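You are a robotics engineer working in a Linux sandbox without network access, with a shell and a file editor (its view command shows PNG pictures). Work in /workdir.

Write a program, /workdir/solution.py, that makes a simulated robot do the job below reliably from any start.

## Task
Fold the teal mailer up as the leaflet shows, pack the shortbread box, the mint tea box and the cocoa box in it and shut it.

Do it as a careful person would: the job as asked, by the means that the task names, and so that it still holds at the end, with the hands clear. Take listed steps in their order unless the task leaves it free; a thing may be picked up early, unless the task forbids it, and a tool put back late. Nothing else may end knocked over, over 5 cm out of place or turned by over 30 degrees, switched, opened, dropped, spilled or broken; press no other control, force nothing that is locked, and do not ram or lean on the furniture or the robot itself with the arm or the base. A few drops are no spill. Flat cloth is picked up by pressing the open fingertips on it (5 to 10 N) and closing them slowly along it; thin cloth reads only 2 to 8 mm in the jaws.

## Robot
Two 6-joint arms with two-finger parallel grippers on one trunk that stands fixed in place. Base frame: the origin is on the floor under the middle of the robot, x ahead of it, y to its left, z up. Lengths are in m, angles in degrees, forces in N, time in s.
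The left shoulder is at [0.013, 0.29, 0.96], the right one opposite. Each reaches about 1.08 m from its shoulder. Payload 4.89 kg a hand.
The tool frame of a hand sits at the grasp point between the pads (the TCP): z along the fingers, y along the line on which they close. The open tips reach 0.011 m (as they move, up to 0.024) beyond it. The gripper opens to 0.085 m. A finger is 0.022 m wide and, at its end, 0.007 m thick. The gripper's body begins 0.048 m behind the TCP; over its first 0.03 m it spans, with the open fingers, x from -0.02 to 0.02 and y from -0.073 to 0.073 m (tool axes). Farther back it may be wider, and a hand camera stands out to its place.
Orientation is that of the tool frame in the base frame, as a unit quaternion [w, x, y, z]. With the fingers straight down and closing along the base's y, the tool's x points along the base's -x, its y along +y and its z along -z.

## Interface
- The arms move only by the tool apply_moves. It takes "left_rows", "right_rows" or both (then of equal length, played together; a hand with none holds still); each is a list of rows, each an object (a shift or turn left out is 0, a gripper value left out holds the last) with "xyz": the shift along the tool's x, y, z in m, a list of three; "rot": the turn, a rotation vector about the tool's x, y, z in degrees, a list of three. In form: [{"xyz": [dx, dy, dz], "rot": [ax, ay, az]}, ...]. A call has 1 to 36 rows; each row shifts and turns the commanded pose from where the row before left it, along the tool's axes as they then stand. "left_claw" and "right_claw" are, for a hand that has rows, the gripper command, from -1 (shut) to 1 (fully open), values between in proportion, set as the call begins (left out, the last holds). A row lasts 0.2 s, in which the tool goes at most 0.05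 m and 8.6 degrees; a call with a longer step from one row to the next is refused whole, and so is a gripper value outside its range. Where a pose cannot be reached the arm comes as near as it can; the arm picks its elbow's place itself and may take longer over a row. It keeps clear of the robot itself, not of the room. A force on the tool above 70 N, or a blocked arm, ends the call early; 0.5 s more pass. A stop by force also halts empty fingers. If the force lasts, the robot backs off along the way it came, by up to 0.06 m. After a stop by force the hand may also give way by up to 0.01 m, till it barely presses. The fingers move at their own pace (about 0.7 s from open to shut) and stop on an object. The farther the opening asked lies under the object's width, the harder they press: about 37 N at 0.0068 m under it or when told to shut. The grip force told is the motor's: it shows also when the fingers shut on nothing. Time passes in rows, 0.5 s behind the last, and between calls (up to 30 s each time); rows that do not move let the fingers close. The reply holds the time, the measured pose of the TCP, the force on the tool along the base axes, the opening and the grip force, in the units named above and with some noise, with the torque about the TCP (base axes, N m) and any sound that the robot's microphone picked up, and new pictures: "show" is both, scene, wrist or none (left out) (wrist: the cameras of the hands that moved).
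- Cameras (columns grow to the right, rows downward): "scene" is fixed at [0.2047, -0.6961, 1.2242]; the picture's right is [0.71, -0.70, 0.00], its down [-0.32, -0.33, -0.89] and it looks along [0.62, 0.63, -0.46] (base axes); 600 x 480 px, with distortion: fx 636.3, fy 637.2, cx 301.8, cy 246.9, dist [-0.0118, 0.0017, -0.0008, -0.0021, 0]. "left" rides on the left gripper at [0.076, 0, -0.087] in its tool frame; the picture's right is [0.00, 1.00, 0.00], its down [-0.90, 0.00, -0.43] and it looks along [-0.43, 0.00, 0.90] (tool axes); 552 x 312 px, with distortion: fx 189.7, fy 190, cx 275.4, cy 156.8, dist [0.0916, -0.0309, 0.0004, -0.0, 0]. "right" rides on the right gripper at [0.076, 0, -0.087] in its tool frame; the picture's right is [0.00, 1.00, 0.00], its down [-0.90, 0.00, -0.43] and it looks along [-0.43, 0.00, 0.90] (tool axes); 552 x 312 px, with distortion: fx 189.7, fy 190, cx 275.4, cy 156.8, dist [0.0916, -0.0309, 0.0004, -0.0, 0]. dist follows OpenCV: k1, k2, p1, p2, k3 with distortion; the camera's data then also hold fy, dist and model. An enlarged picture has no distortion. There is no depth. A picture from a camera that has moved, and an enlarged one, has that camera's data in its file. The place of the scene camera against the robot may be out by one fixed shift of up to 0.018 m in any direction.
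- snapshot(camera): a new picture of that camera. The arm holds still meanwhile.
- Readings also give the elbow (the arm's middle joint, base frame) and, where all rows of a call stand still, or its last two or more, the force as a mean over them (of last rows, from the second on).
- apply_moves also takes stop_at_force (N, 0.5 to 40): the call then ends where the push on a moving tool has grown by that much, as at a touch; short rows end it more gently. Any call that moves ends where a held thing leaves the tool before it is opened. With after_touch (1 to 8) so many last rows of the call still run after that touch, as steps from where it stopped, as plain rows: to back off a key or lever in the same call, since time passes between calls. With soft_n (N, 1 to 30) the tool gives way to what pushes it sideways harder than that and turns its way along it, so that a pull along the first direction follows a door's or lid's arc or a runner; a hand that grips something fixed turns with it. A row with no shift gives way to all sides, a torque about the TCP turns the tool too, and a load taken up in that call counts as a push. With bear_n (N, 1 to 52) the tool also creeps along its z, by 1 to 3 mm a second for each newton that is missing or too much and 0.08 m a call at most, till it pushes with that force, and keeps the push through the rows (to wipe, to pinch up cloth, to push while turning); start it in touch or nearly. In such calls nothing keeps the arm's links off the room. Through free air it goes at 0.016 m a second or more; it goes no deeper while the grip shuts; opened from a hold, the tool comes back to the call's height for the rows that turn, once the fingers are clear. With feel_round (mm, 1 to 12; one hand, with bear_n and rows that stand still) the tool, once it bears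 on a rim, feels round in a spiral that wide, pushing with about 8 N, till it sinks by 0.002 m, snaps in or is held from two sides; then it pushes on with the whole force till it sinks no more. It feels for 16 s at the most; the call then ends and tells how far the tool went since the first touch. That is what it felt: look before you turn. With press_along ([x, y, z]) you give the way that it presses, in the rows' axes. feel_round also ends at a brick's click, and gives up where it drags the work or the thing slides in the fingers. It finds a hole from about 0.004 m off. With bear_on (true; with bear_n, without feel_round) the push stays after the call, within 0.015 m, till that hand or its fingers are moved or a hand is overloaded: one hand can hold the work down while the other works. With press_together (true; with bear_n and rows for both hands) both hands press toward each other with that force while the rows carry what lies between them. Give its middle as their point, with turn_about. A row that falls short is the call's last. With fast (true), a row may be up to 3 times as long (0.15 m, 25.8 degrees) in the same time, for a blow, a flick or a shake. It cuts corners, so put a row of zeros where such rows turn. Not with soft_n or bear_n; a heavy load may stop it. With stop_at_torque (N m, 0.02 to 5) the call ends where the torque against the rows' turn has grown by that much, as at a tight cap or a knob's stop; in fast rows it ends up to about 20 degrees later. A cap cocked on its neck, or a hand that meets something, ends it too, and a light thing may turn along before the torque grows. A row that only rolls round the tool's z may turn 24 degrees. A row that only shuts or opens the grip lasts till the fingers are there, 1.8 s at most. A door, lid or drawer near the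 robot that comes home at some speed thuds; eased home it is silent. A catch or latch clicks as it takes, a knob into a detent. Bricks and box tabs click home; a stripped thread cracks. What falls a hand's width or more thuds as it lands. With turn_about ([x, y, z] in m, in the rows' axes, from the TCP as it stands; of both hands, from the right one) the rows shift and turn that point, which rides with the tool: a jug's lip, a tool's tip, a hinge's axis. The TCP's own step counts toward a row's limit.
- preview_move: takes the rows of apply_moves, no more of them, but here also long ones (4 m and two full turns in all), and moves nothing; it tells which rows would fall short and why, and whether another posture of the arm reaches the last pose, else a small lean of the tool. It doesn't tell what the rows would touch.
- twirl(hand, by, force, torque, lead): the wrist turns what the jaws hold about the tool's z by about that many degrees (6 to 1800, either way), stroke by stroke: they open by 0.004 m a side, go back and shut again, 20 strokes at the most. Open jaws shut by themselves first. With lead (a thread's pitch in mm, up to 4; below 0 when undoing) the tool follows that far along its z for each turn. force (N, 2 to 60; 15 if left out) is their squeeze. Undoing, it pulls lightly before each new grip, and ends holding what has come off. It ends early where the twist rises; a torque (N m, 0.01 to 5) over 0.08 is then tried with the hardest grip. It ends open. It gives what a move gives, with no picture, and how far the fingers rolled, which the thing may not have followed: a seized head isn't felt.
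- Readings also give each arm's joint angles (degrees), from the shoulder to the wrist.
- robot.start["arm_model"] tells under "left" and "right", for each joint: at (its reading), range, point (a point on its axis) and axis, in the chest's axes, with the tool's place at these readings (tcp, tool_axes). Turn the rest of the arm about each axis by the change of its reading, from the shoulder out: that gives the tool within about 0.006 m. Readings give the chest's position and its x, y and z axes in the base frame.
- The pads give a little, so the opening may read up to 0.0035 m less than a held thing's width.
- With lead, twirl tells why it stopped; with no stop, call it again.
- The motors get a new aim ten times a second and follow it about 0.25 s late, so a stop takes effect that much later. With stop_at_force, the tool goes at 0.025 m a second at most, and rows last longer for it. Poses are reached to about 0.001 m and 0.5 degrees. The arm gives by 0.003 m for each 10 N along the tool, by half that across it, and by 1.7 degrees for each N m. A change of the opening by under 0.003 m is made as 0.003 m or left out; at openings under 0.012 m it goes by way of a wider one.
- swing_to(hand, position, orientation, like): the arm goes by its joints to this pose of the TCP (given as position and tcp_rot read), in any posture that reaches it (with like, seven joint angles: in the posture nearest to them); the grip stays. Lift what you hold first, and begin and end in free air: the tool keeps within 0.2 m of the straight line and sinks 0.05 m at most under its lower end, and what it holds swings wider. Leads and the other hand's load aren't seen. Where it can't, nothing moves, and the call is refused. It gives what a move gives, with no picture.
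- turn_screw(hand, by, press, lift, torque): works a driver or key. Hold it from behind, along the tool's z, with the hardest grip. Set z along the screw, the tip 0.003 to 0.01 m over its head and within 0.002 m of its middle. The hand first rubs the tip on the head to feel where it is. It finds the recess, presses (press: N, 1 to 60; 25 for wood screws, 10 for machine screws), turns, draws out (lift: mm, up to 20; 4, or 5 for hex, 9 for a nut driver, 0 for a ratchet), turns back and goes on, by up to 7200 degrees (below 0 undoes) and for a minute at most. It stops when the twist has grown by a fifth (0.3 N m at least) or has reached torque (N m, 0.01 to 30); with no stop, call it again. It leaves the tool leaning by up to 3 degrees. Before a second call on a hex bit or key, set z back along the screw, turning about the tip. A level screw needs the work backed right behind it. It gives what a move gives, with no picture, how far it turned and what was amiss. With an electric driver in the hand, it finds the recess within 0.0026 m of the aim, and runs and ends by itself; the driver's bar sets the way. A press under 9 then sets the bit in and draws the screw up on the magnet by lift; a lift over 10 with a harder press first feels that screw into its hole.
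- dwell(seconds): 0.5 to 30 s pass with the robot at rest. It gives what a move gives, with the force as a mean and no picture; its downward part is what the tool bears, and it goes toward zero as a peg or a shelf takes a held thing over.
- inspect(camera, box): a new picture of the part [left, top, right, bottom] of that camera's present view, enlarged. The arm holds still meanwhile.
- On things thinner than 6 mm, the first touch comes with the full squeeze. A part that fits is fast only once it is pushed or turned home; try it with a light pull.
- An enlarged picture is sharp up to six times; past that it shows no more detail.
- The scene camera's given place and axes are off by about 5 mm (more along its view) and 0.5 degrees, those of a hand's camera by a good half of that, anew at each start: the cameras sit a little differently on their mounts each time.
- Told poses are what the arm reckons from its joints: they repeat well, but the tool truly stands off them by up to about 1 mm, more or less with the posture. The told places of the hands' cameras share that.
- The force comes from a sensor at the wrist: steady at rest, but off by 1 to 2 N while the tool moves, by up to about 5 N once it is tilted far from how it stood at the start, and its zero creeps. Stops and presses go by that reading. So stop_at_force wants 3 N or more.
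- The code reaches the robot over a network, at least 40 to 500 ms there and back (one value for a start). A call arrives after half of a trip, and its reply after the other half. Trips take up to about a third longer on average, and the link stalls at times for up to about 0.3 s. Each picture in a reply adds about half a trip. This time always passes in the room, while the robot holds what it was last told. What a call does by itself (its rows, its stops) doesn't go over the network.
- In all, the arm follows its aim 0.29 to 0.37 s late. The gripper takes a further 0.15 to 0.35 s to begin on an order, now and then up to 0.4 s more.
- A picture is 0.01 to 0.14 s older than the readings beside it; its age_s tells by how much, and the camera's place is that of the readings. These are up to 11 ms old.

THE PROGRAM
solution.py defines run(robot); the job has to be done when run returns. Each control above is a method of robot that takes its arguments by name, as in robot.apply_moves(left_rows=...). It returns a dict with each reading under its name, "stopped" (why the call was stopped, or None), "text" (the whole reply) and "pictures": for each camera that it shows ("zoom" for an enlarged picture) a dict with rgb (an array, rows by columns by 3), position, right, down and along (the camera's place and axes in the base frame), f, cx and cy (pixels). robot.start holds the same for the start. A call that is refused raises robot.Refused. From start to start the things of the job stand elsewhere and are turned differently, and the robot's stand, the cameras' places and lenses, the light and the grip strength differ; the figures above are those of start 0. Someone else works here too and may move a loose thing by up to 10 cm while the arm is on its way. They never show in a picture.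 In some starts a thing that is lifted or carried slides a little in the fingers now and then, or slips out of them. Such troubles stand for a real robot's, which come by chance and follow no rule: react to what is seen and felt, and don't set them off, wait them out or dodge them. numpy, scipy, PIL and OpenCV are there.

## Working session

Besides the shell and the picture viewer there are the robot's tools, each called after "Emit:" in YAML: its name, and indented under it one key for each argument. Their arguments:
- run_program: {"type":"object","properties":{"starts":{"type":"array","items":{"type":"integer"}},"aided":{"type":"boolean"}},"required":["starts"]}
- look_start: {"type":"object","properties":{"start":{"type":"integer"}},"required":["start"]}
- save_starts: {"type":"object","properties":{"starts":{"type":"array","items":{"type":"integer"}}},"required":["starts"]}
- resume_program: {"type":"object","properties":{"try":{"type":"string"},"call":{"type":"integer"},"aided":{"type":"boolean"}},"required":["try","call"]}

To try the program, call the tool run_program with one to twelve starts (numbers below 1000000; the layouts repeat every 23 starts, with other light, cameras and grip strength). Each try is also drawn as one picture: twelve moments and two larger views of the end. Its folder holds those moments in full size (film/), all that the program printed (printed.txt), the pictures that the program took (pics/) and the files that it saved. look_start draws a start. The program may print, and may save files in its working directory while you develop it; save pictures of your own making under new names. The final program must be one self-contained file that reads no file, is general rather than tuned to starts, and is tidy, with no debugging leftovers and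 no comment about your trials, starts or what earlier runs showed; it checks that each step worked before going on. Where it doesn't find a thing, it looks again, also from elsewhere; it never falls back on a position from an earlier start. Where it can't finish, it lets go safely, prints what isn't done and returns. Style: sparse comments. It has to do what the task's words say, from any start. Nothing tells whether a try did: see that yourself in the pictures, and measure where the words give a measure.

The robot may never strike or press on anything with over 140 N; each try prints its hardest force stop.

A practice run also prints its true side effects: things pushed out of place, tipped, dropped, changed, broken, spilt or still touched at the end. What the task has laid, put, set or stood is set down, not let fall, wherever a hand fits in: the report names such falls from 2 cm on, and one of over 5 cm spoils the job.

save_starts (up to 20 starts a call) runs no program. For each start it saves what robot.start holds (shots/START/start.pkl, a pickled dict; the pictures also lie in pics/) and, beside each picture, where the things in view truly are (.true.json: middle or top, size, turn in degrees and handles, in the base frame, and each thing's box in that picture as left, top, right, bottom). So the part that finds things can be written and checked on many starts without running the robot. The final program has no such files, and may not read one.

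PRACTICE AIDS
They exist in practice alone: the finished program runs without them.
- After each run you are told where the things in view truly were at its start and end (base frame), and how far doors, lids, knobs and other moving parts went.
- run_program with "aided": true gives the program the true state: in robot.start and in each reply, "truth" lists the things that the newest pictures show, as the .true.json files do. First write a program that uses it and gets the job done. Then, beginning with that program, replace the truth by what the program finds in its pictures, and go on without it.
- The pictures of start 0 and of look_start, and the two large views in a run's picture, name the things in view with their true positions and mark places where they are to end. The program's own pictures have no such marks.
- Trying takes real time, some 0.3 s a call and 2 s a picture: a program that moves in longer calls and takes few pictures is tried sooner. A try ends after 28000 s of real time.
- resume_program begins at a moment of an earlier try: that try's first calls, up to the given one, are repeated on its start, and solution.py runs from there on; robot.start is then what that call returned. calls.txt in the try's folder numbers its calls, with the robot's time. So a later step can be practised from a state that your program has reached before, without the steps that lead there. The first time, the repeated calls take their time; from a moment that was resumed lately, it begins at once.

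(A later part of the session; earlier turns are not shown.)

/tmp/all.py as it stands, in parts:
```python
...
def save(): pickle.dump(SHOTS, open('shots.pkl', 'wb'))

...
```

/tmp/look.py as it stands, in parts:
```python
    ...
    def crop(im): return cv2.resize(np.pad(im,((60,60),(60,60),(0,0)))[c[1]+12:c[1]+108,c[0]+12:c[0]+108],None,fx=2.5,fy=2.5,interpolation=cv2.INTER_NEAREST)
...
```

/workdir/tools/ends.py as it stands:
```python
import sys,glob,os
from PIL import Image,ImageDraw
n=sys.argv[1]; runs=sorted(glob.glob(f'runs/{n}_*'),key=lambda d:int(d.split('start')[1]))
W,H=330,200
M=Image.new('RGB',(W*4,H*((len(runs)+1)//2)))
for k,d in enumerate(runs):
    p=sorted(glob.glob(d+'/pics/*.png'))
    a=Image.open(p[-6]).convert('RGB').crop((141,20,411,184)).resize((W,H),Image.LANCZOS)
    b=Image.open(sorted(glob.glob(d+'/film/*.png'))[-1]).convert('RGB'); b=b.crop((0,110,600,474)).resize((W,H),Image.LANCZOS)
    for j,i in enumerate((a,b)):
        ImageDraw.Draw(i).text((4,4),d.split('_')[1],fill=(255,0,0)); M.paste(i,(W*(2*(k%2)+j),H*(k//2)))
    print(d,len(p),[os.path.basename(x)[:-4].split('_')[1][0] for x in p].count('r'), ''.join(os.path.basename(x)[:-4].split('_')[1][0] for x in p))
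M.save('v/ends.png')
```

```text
truly, at the start (base frame, m): teal mailer middle [0.736, -0.182, 0.741], turned 107.0 degrees; shortbread box middle [0.722, -0.429, 0.755], turned 161.0 degrees; teal mailer inside top [0.732, -0.183, 0.743], turned 107.0 degrees; mint tea box middle [0.846, 0.077, 0.758], turned -36.0 degrees; cocoa box middle [0.951, -0.381, 0.757], turned 152.0 degrees; teal mailer right inner wall middle [0.681, -0.002, 0.741], turned to 0.0 degrees (shut 90.0, open 0.0); teal mailer right wall top middle [0.69, -0.033, 0.741], turned to 0.0 degrees (shut 90.0, open 0.0); teal mailer right back ear middle [0.618, -0.097, 0.741], turned to 0.0 degrees (shut 90.0, open 0.0); teal mailer right outer wall middle [0.7, -0.065, 0.741], turned to -0.0 degrees (shut 90.0, open 0.0); teal mailer right lid wing middle [0.536, -0.134, 0.741], turned to 0.0 degrees (shut 90.0, open 0.0); teal mailer left lid wing middle [0.597, -0.333, 0.741], turned to 0.0 degrees (shut 90.0, open 0.0); teal mailer right front ear middle [0.785, -0.046, 0.741], turned to -0.0 degrees (shut 90.0, open 0.0); teal mailer tuck flap middle [0.488, -0.258, 0.741], turned to -0.0 degrees (shut 90.0, open 0.0); teal mailer left back ear middle [0.686, -0.319, 0.741], turned to 0.0 degrees (shut 90.0, open 0.0); teal mailer lid middle [0.568, -0.233, 0.741], turned to -0.0 degrees (shut 90.0, open 0.0); teal mailer back wall middle [0.651, -0.208, 0.741], turned to -0.0 degrees (shut 90.0, open 0.0)
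truly, at the end (base frame, m): teal mailer middle [0.683, -0.042, 0.741], turned -90.0 degrees; teal mailer left wall top middle [0.683, 0.048, 0.8], turned to 93.9 degrees (shut 90.0, open 0.0); teal mailer right wall top middle [0.683, -0.132, 0.8], turned to 93.7 degrees (shut 90.0, open 0.0); teal mailer left outer wall middle [0.683, 0.052, 0.771], turned to 89.6 degrees (shut 90.0, open 0.0); teal mailer right outer wall middle [0.683, -0.135, 0.771], turned to 89.6 degrees (shut 90.0, open 0.0); teal mailer left inner wall middle [0.683, 0.045, 0.771], turned to 85.9 degrees (shut 90.0, open 0.0); teal mailer right inner wall middle [0.683, -0.129, 0.771], turned to 86.3 degrees (shut 90.0, open 0.0); teal mailer right lid wing middle [0.683, -0.122, 0.777], turned to 94.8 degrees (shut 90.0, open 0.0); teal mailer lid middle [0.683, -0.042, 0.799], turned to 90.8 degrees (shut 90.0, open 0.0); teal mailer front wall middle [0.623, -0.042, 0.771], turned to 89.3 degrees (shut 90.0, open 0.0); teal mailer tuck flap middle [0.626, -0.042, 0.771], turned to 88.8 degrees (shut 90.0, open 0.0); teal mailer back wall middle [0.741, -0.042, 0.771], turned to 91.0 degrees (shut 90.0, open 0.0)
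truly, parts that move: teal mailer right inner wall turns from 90 (shut) to 0 (open) degrees: 0 at the start, 0 to 109.3 on the way, 86.3 at the end; teal mailer right wall top turns from 90 (shut) to 0 (open) degrees: 0 at the start, 0 to 113.4 on the way, 93.7 at the end; teal mailer right back ear turns from 90 (shut) to 0 (open) degrees: 0 at the start, -68.8 to 170 on the way, 89.5 at the end; teal mailer right outer wall turns from 90 (shut) to 0 (open) degrees: -0 at the start, -0.1 to 90.4 on the way, 89.6 at the end; teal mailer right lid wing turns from 90 (shut) to 0 (open) degrees: 0 at the start, 0 to 161.2 on the way, 94.8 at the end; teal mailer left lid wing turns from 90 (shut) to 0 (open) degrees: 0 at the start, 0 to 164.2 on the way, 96.4 at the end; teal mailer right front ear turns from 90 (shut) to 0 (open) degrees: -0 at the start, -73 to 165.5 on the way, 89.5 at the end; teal mailer tuck flap turns from 90 (shut) to 0 (open) degrees: -0 at the start, -1.3 to 112.8 on the way, 88.8 at the end
The mailer is folded, packed and shut.

start 690010: the program ran to its end; ended at 835 s after 370 calls; force stops 0; side effects: none; picture: runs/076_start690010/film.png
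truly, at the start (base frame, m): teal mailer middle [0.749, -0.035, 0.741], turned -104.0 degrees; shortbread box middle [0.964, -0.442, 0.755], turned -15.0 degrees; teal mailer inside top [0.753, -0.036, 0.743], turned -104.0 degrees; mint tea box middle [0.855, 0.222, 0.758], turned 72.0 degrees; cocoa box middle [0.815, -0.327, 0.757], turned 82.0 degrees; teal mailer left front ear middle [0.693, 0.099, 0.741], turned to -0.0 degrees (shut 90.0, open 0.0); teal mailer left inner wall middle [0.795, 0.148, 0.741], turned to 0.0 degrees (shut 90.0, open 0.0); teal mailer left wall top middle [0.787, 0.117, 0.741], turned to 0.0 degrees (shut 90.0, open 0.0); teal mailer left outer wall middle [0.779, 0.085, 0.741], turned to -0.0 degrees (shut 90.0, open 0.0); teal mailer front wall middle [0.663, -0.013, 0.741], turned to 0.0 degrees (shut 90.0, open 0.0); teal mailer right inner wall middle [0.703, -0.217, 0.741], turned to 0.0 degrees (shut 90.0, open 0.0); teal mailer right front ear middle [0.636, -0.126, 0.741], turned to -0.0 degrees (shut 90.0, open 0.0); teal mailer right wall top middle [0.711, -0.186, 0.741], turned to 0.0 degrees (shut 90.0, open 0.0); teal mailer left back ear middle [0.862, 0.057, 0.741], turned to 0.0 degrees (shut 90.0, open 0.0); teal mailer right outer wall middle [0.719, -0.154, 0.741], turned to -0.0 degrees (shut 90.0, open 0.0); teal mailer back wall middle [0.835, -0.056, 0.741], turned to -0.0 degrees (shut 90.0, open 0.0)
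truly, at the end (base frame, m): teal mailer middle [0.686, -0.041, 0.741], turned -91.0 degrees; teal mailer right wall top middle [0.685, -0.131, 0.8], turned to 94.7 degrees (shut 90.0, open 0.0); teal mailer left wall top middle [0.688, 0.05, 0.8], turned to 93.8 degrees (shut 90.0, open 0.0); teal mailer right outer wall middle [0.685, -0.134, 0.771], turned to 89.6 degrees (shut 90.0, open 0.0); teal mailer left outer wall middle [0.688, 0.053, 0.771], turned to 89.6 degrees (shut 90.0, open 0.0); teal mailer right lid wing middle [0.685, -0.121, 0.778], turned to 94.8 degrees (shut 90.0, open 0.0); teal mailer left inner wall middle [0.688, 0.046, 0.771], turned to 86.1 degrees (shut 90.0, open 0.0); teal mailer lid middle [0.687, -0.041, 0.799], turned to 90.1 degrees (shut 90.0, open 0.0); teal mailer tuck flap middle [0.63, -0.04, 0.772], turned to 89.5 degrees (shut 90.0, open 0.0); teal mailer front wall middle [0.627, -0.04, 0.771], turned to 89.2 degrees (shut 90.0, open 0.0)
truly, parts that move: teal mailer left front ear turns from 90 (shut) to 0 (open) degrees: -0 at the start, -74.7 to 169 on the way, 89.8 at the end; teal mailer left inner wall turns from 90 (shut) to 0 (open) degrees: 0 at the start, 0 to 101.9 on the way, 86.1 at the end; teal mailer left wall top turns from 90 (shut) to 0 (open) degrees: 0 at the start, 0 to 113.5 on the way, 93.8 at the end; teal mailer left outer wall turns from 90 (shut) to 0 (open) degrees: -0 at the start, -0 to 90.5 on the way, 89.6 at the end; teal mailer front wall turns from 90 (shut) to 0 (open) degrees: 0 at the start, -0.8 to 159.9 on the way, 89.2 at the end; teal mailer right inner wall turns from 90 (shut) to 0 (open) degrees: 0 at the start, 0 to 97.9 on the way, 84.6 at the end; teal mailer right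 front ear turns from 90 (shut) to 0 (open) degrees: -0 at the start, -73.2 to 168.4 on the way, 89.5 at the end; teal mailer right wall top turns from 90 (shut) to 0 (open) degrees: 0 at the start, 0 to 114.3 on the way, 94.7 at the end
The mailer is folded, packed and shut.

start 920012: the program ran to its end; ended at 975 s after 373 calls; force stops 0; side effects: none; picture: runs/076_start920012/film.png
truly, at the start (base frame, m): teal mailer middle [0.75, -0.165, 0.741], turned -2.0 degrees; shortbread box middle [0.824, -0.378, 0.755], turned -123.0 degrees; teal mailer inside top [0.75, -0.161, 0.743], turned -2.0 degrees; mint tea box middle [0.946, 0.099, 0.758], turned 71.0 degrees; cocoa box middle [1.006, -0.364, 0.757], turned -66.0 degrees; teal mailer left lid wing middle [0.653, 0.015, 0.741], turned to 0.0 degrees (shut 90.0, open 0.0); teal mailer tuck flap middle [0.76, 0.093, 0.741], turned to -0.0 degrees (shut 90.0, open 0.0); teal mailer left back ear middle [0.637, -0.073, 0.741], turned to 0.0 degrees (shut 90.0, open 0.0); teal mailer lid middle [0.757, 0.01, 0.741], turned to -0.0 degrees (shut 90.0, open 0.0); teal mailer back wall middle [0.753, -0.077, 0.741], turned to -0.0 degrees (shut 90.0, open 0.0); teal mailer left wall top middle [0.594, -0.159, 0.741], turned to -0.0 degrees (shut 90.0, open 0.0); teal mailer left outer wall middle [0.627, -0.16, 0.741], turned to -0.0 degrees (shut 90.0, open 0.0); teal mailer left inner wall middle [0.562, -0.158, 0.741], turned to -0.0 degrees (shut 90.0, open 0.0); teal mailer right lid wing middle [0.861, 0.007, 0.741], turned to 0.0 degrees (shut 90.0, open 0.0); teal mailer left front ear middle [0.63, -0.248, 0.741], turned to -0.0 degrees (shut 90.0, open 0.0); teal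 mailer right back ear middle [0.869, -0.083, 0.741], turned to 0.0 degrees (shut 90.0, open 0.0)
truly, at the end (base frame, m): teal mailer middle [0.683, -0.044, 0.741], turned -92.0 degrees; teal mailer left wall top middle [0.685, 0.047, 0.8], turned to 93.8 degrees (shut 90.0, open 0.0); teal mailer right wall top middle [0.681, -0.134, 0.8], turned to 94.2 degrees (shut 90.0, open 0.0); teal mailer left outer wall middle [0.686, 0.05, 0.771], turned to 89.6 degrees (shut 90.0, open 0.0); teal mailer right outer wall middle [0.681, -0.137, 0.771], turned to 89.6 degrees (shut 90.0, open 0.0); teal mailer left inner wall middle [0.685, 0.043, 0.771], turned to 85.5 degrees (shut 90.0, open 0.0); teal mailer right lid wing middle [0.681, -0.123, 0.777], turned to 95.7 degrees (shut 90.0, open 0.0); teal mailer lid middle [0.683, -0.044, 0.799], turned to 90.3 degrees (shut 90.0, open 0.0); teal mailer tuck flap middle [0.627, -0.042, 0.772], turned to 89.3 degrees (shut 90.0, open 0.0); teal mailer front wall middle [0.624, -0.042, 0.771], turned to 89.3 degrees (shut 90.0, open 0.0); teal mailer back wall middle [0.741, -0.045, 0.771], turned to 91.1 degrees (shut 90.0, open 0.0)
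truly, parts that move: teal mailer left lid wing turns from 90 (shut) to 0 (open) degrees: 0 at the start, 0 to 164.4 on the way, 97 at the end; teal mailer tuck flap turns from 90 (shut) to 0 (open) degrees: -0 at the start, -1.2 to 112 on the way, 89.3 at the end; teal mailer left back ear turns from 90 (shut) to 0 (open) degrees: 0 at the start, -62.7 to 166.9 on the way, 89.5 at the end; teal mailer lid turns from 90 (shut) to 0 (open) degrees: -0 at the start, -36.4 to 90.3 on the way, 90.3 at the end; teal mailer back wall turns from 90 (shut) to 0 (open) degrees: -0 at the start, -0.4 to 156.3 on the way, 91.1 at the end; teal mailer left wall top turns from 90 (shut) to 0 (open) degrees: -0 at the start, -0 to 115 on the way, 93.8 at the end; teal mailer left outer wall turns from 90 (shut) to 0 (open) degrees: -0 at the start, -0 to 90.6 on the way, 89.6 at the end; teal mailer left inner wall turns from 90 (shut) to 0 (open) degrees: -0 at the start, -0 to 107.9 on the way, 85.5 at the end
The mailer is folded, packed and shut.
```

```bash
cd /workdir && cmp solution.py runs/076_start4991/solution.py && echo same && python3 tools/ends.py 076
```

```text
same
runs/076_start4991 79 45 lrsrlrlrlrrrrrrllrlrlrlrlrlrlrlrlrlrlrlrlrlrlrlrlrrrrlrlllrlrrrrlrrlrlrrrrlrlrl
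runs/076_start7016 68 37 lrsrlrlrlllrrrrrlrlrlrlrlrlrlrlrlrlrlrlrlrlrlrlrrrrlrlllrlrrrrrlrlrl
runs/076_start12030 68 37 lrsrlrlrlllrrrrrlrlrlrlrlrlrlrlrlrlrlrlrlrlrlrlrrrrlrlllrlrrrrrlrlrl
runs/076_start23003 66 35 lrsrlrlrlllrrrlrlrlrlrlrlrlrlrlrlrlrlrlrlrlrlrrrrlrlllrlrrrrrlrlrl
runs/076_start46004 74 39 lrsrlrlrlrrllrlrlrlrlrlrlrlrlrlrlrlrlrlrlrlrlrlrlrlrlrrrrlrlllrlrrrrrlrlrl
runs/076_start69005 66 36 lrsrlrlrlrrllrrrlrlrlrlrlrlrlrlrlrlrlrlrlrlrlrrrrlrlllrlrrrrrlrlrl
runs/076_start92006 66 36 lrsrlrlrlrrllrrrlrlrlrlrlrlrlrlrlrlrlrlrlrlrlrrrrlrlllrlrrrrrlrlrl
runs/076_start115007 73 41 lrsrlrlrlllrrrrrrlrlrrrlrlrlrlrlrlrlrlrlrlrlrlrlrlrlrrrrlrlllrlrrrrrlrlrl
runs/076_start230008 71 39 lrsrlrlrlllrrrrlrlrrrlrlrlrlrlrlrlrlrlrlrlrlrlrlrlrrrrlrlllrlrrrrrlrlrl
runs/076_start460009 74 40 lrsrlrlrlrrllrrrlrlrlrlrlrlrlrlrlrlrlrlrlrlrlrlrlrlrlrrrrlrlllrlrrrrrlrlrl
runs/076_start690010 66 34 lrsrlrlrlrrllllrlrlrlrlrlrlrlrlrlrlrlrlrlrlrlrrrrlrlllrlrrrrrlrlrl
runs/076_start920012 66 36 lrsrlrlrlrrllrrrlrlrlrlrlrlrlrlrlrlrlrlrlrlrlrrrrlrlllrlrrrrrlrlrl
```

View /workdir/v/ends.png

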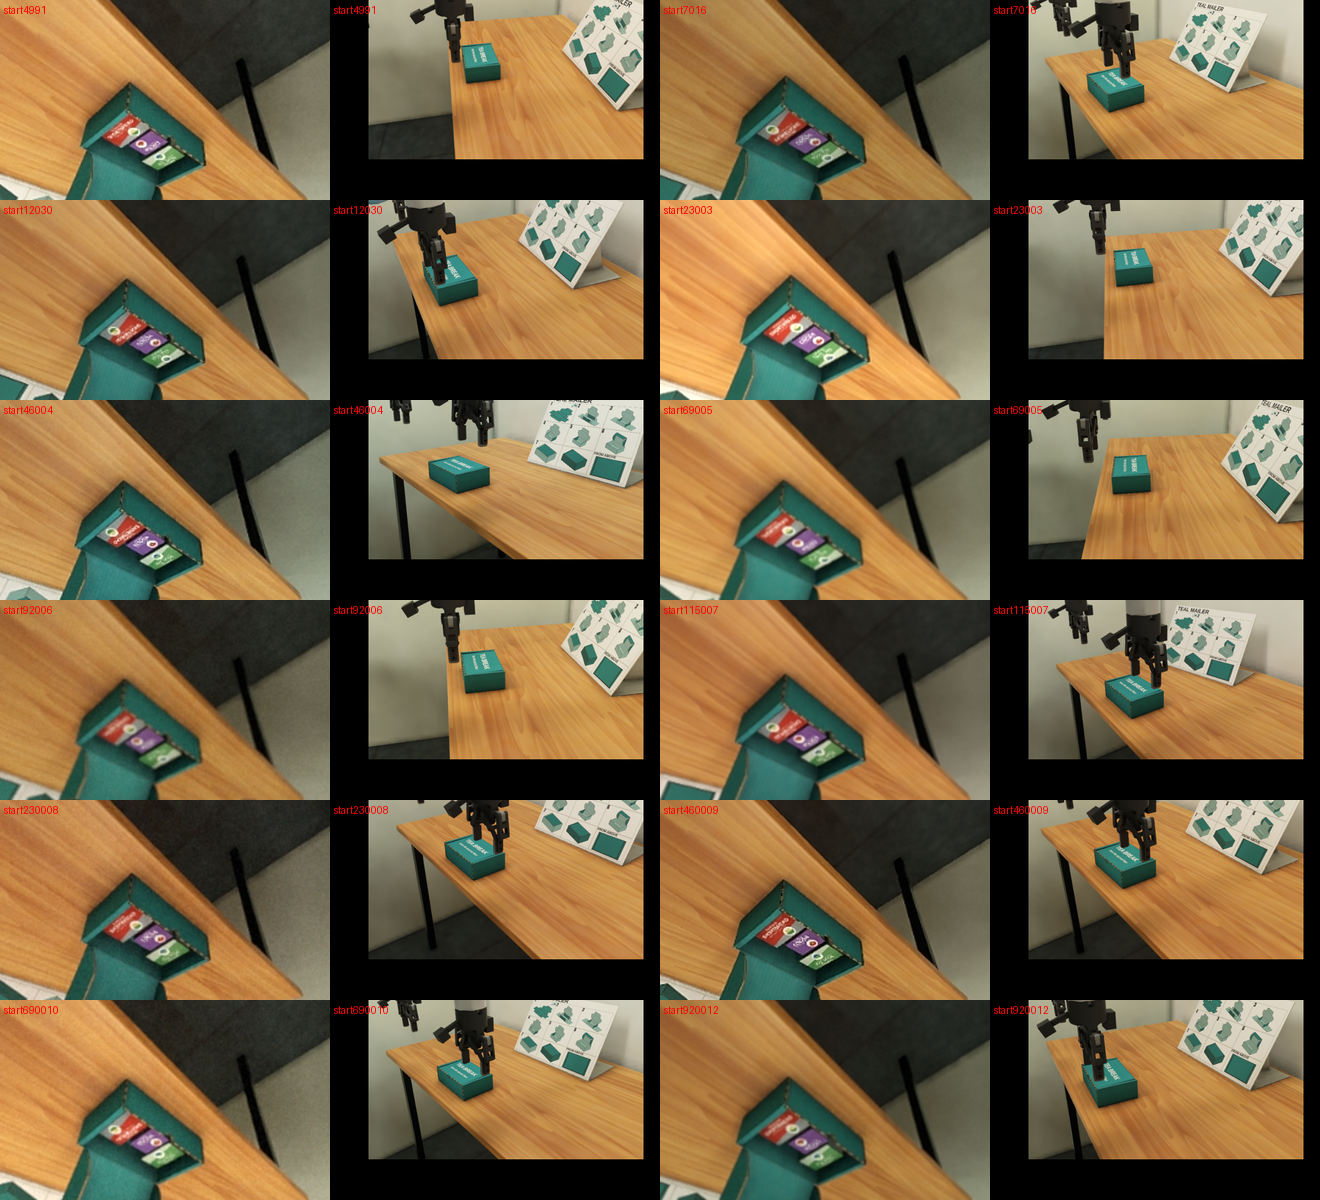

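```bash
cd /workdir && python3 - <<'E'
import glob,os,json
from PIL import Image,ImageDraw
W,H=220,124
rows=[('4991',9,15),('4991',60,72),('115007',11,23),('230008',11,21),('690010',11,15)]
M=Image.new('RGB',(W*6,H*9)); r=0
for s,a,b in rows:
    p=sorted(glob.glob(f'runs/076_start{s}/pics/*.png'))[a:b]
    for k,f in enumerate(p):
        i=Image.open(f).convert('RGB').crop((76,40,476,266)).resize((W,H),Image.LANCZOS); ImageDraw.Draw(i).text((3,3),s+' '+os.path.basename(f)[:-4],fill=(255,255,0))
        M.paste(i,(W*(k%6),H*(r+k//6)))
    r+=(len(p)+5)//6
M.crop((0,0,W*6,H*r)).save('v/m.png')
E
```

```text
(no output)
```

View /workdir/v/m.png

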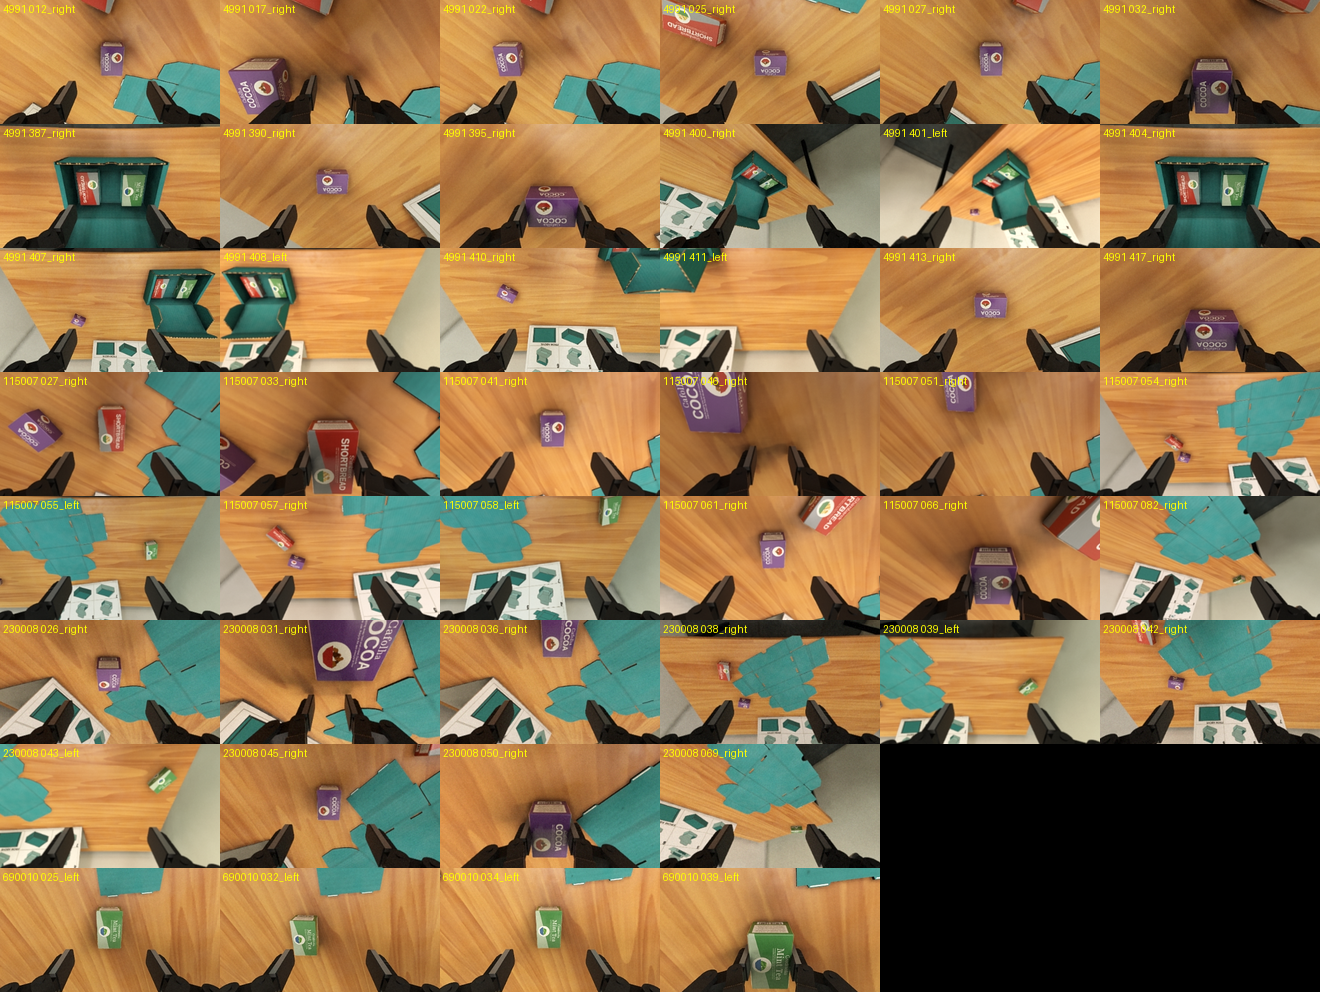

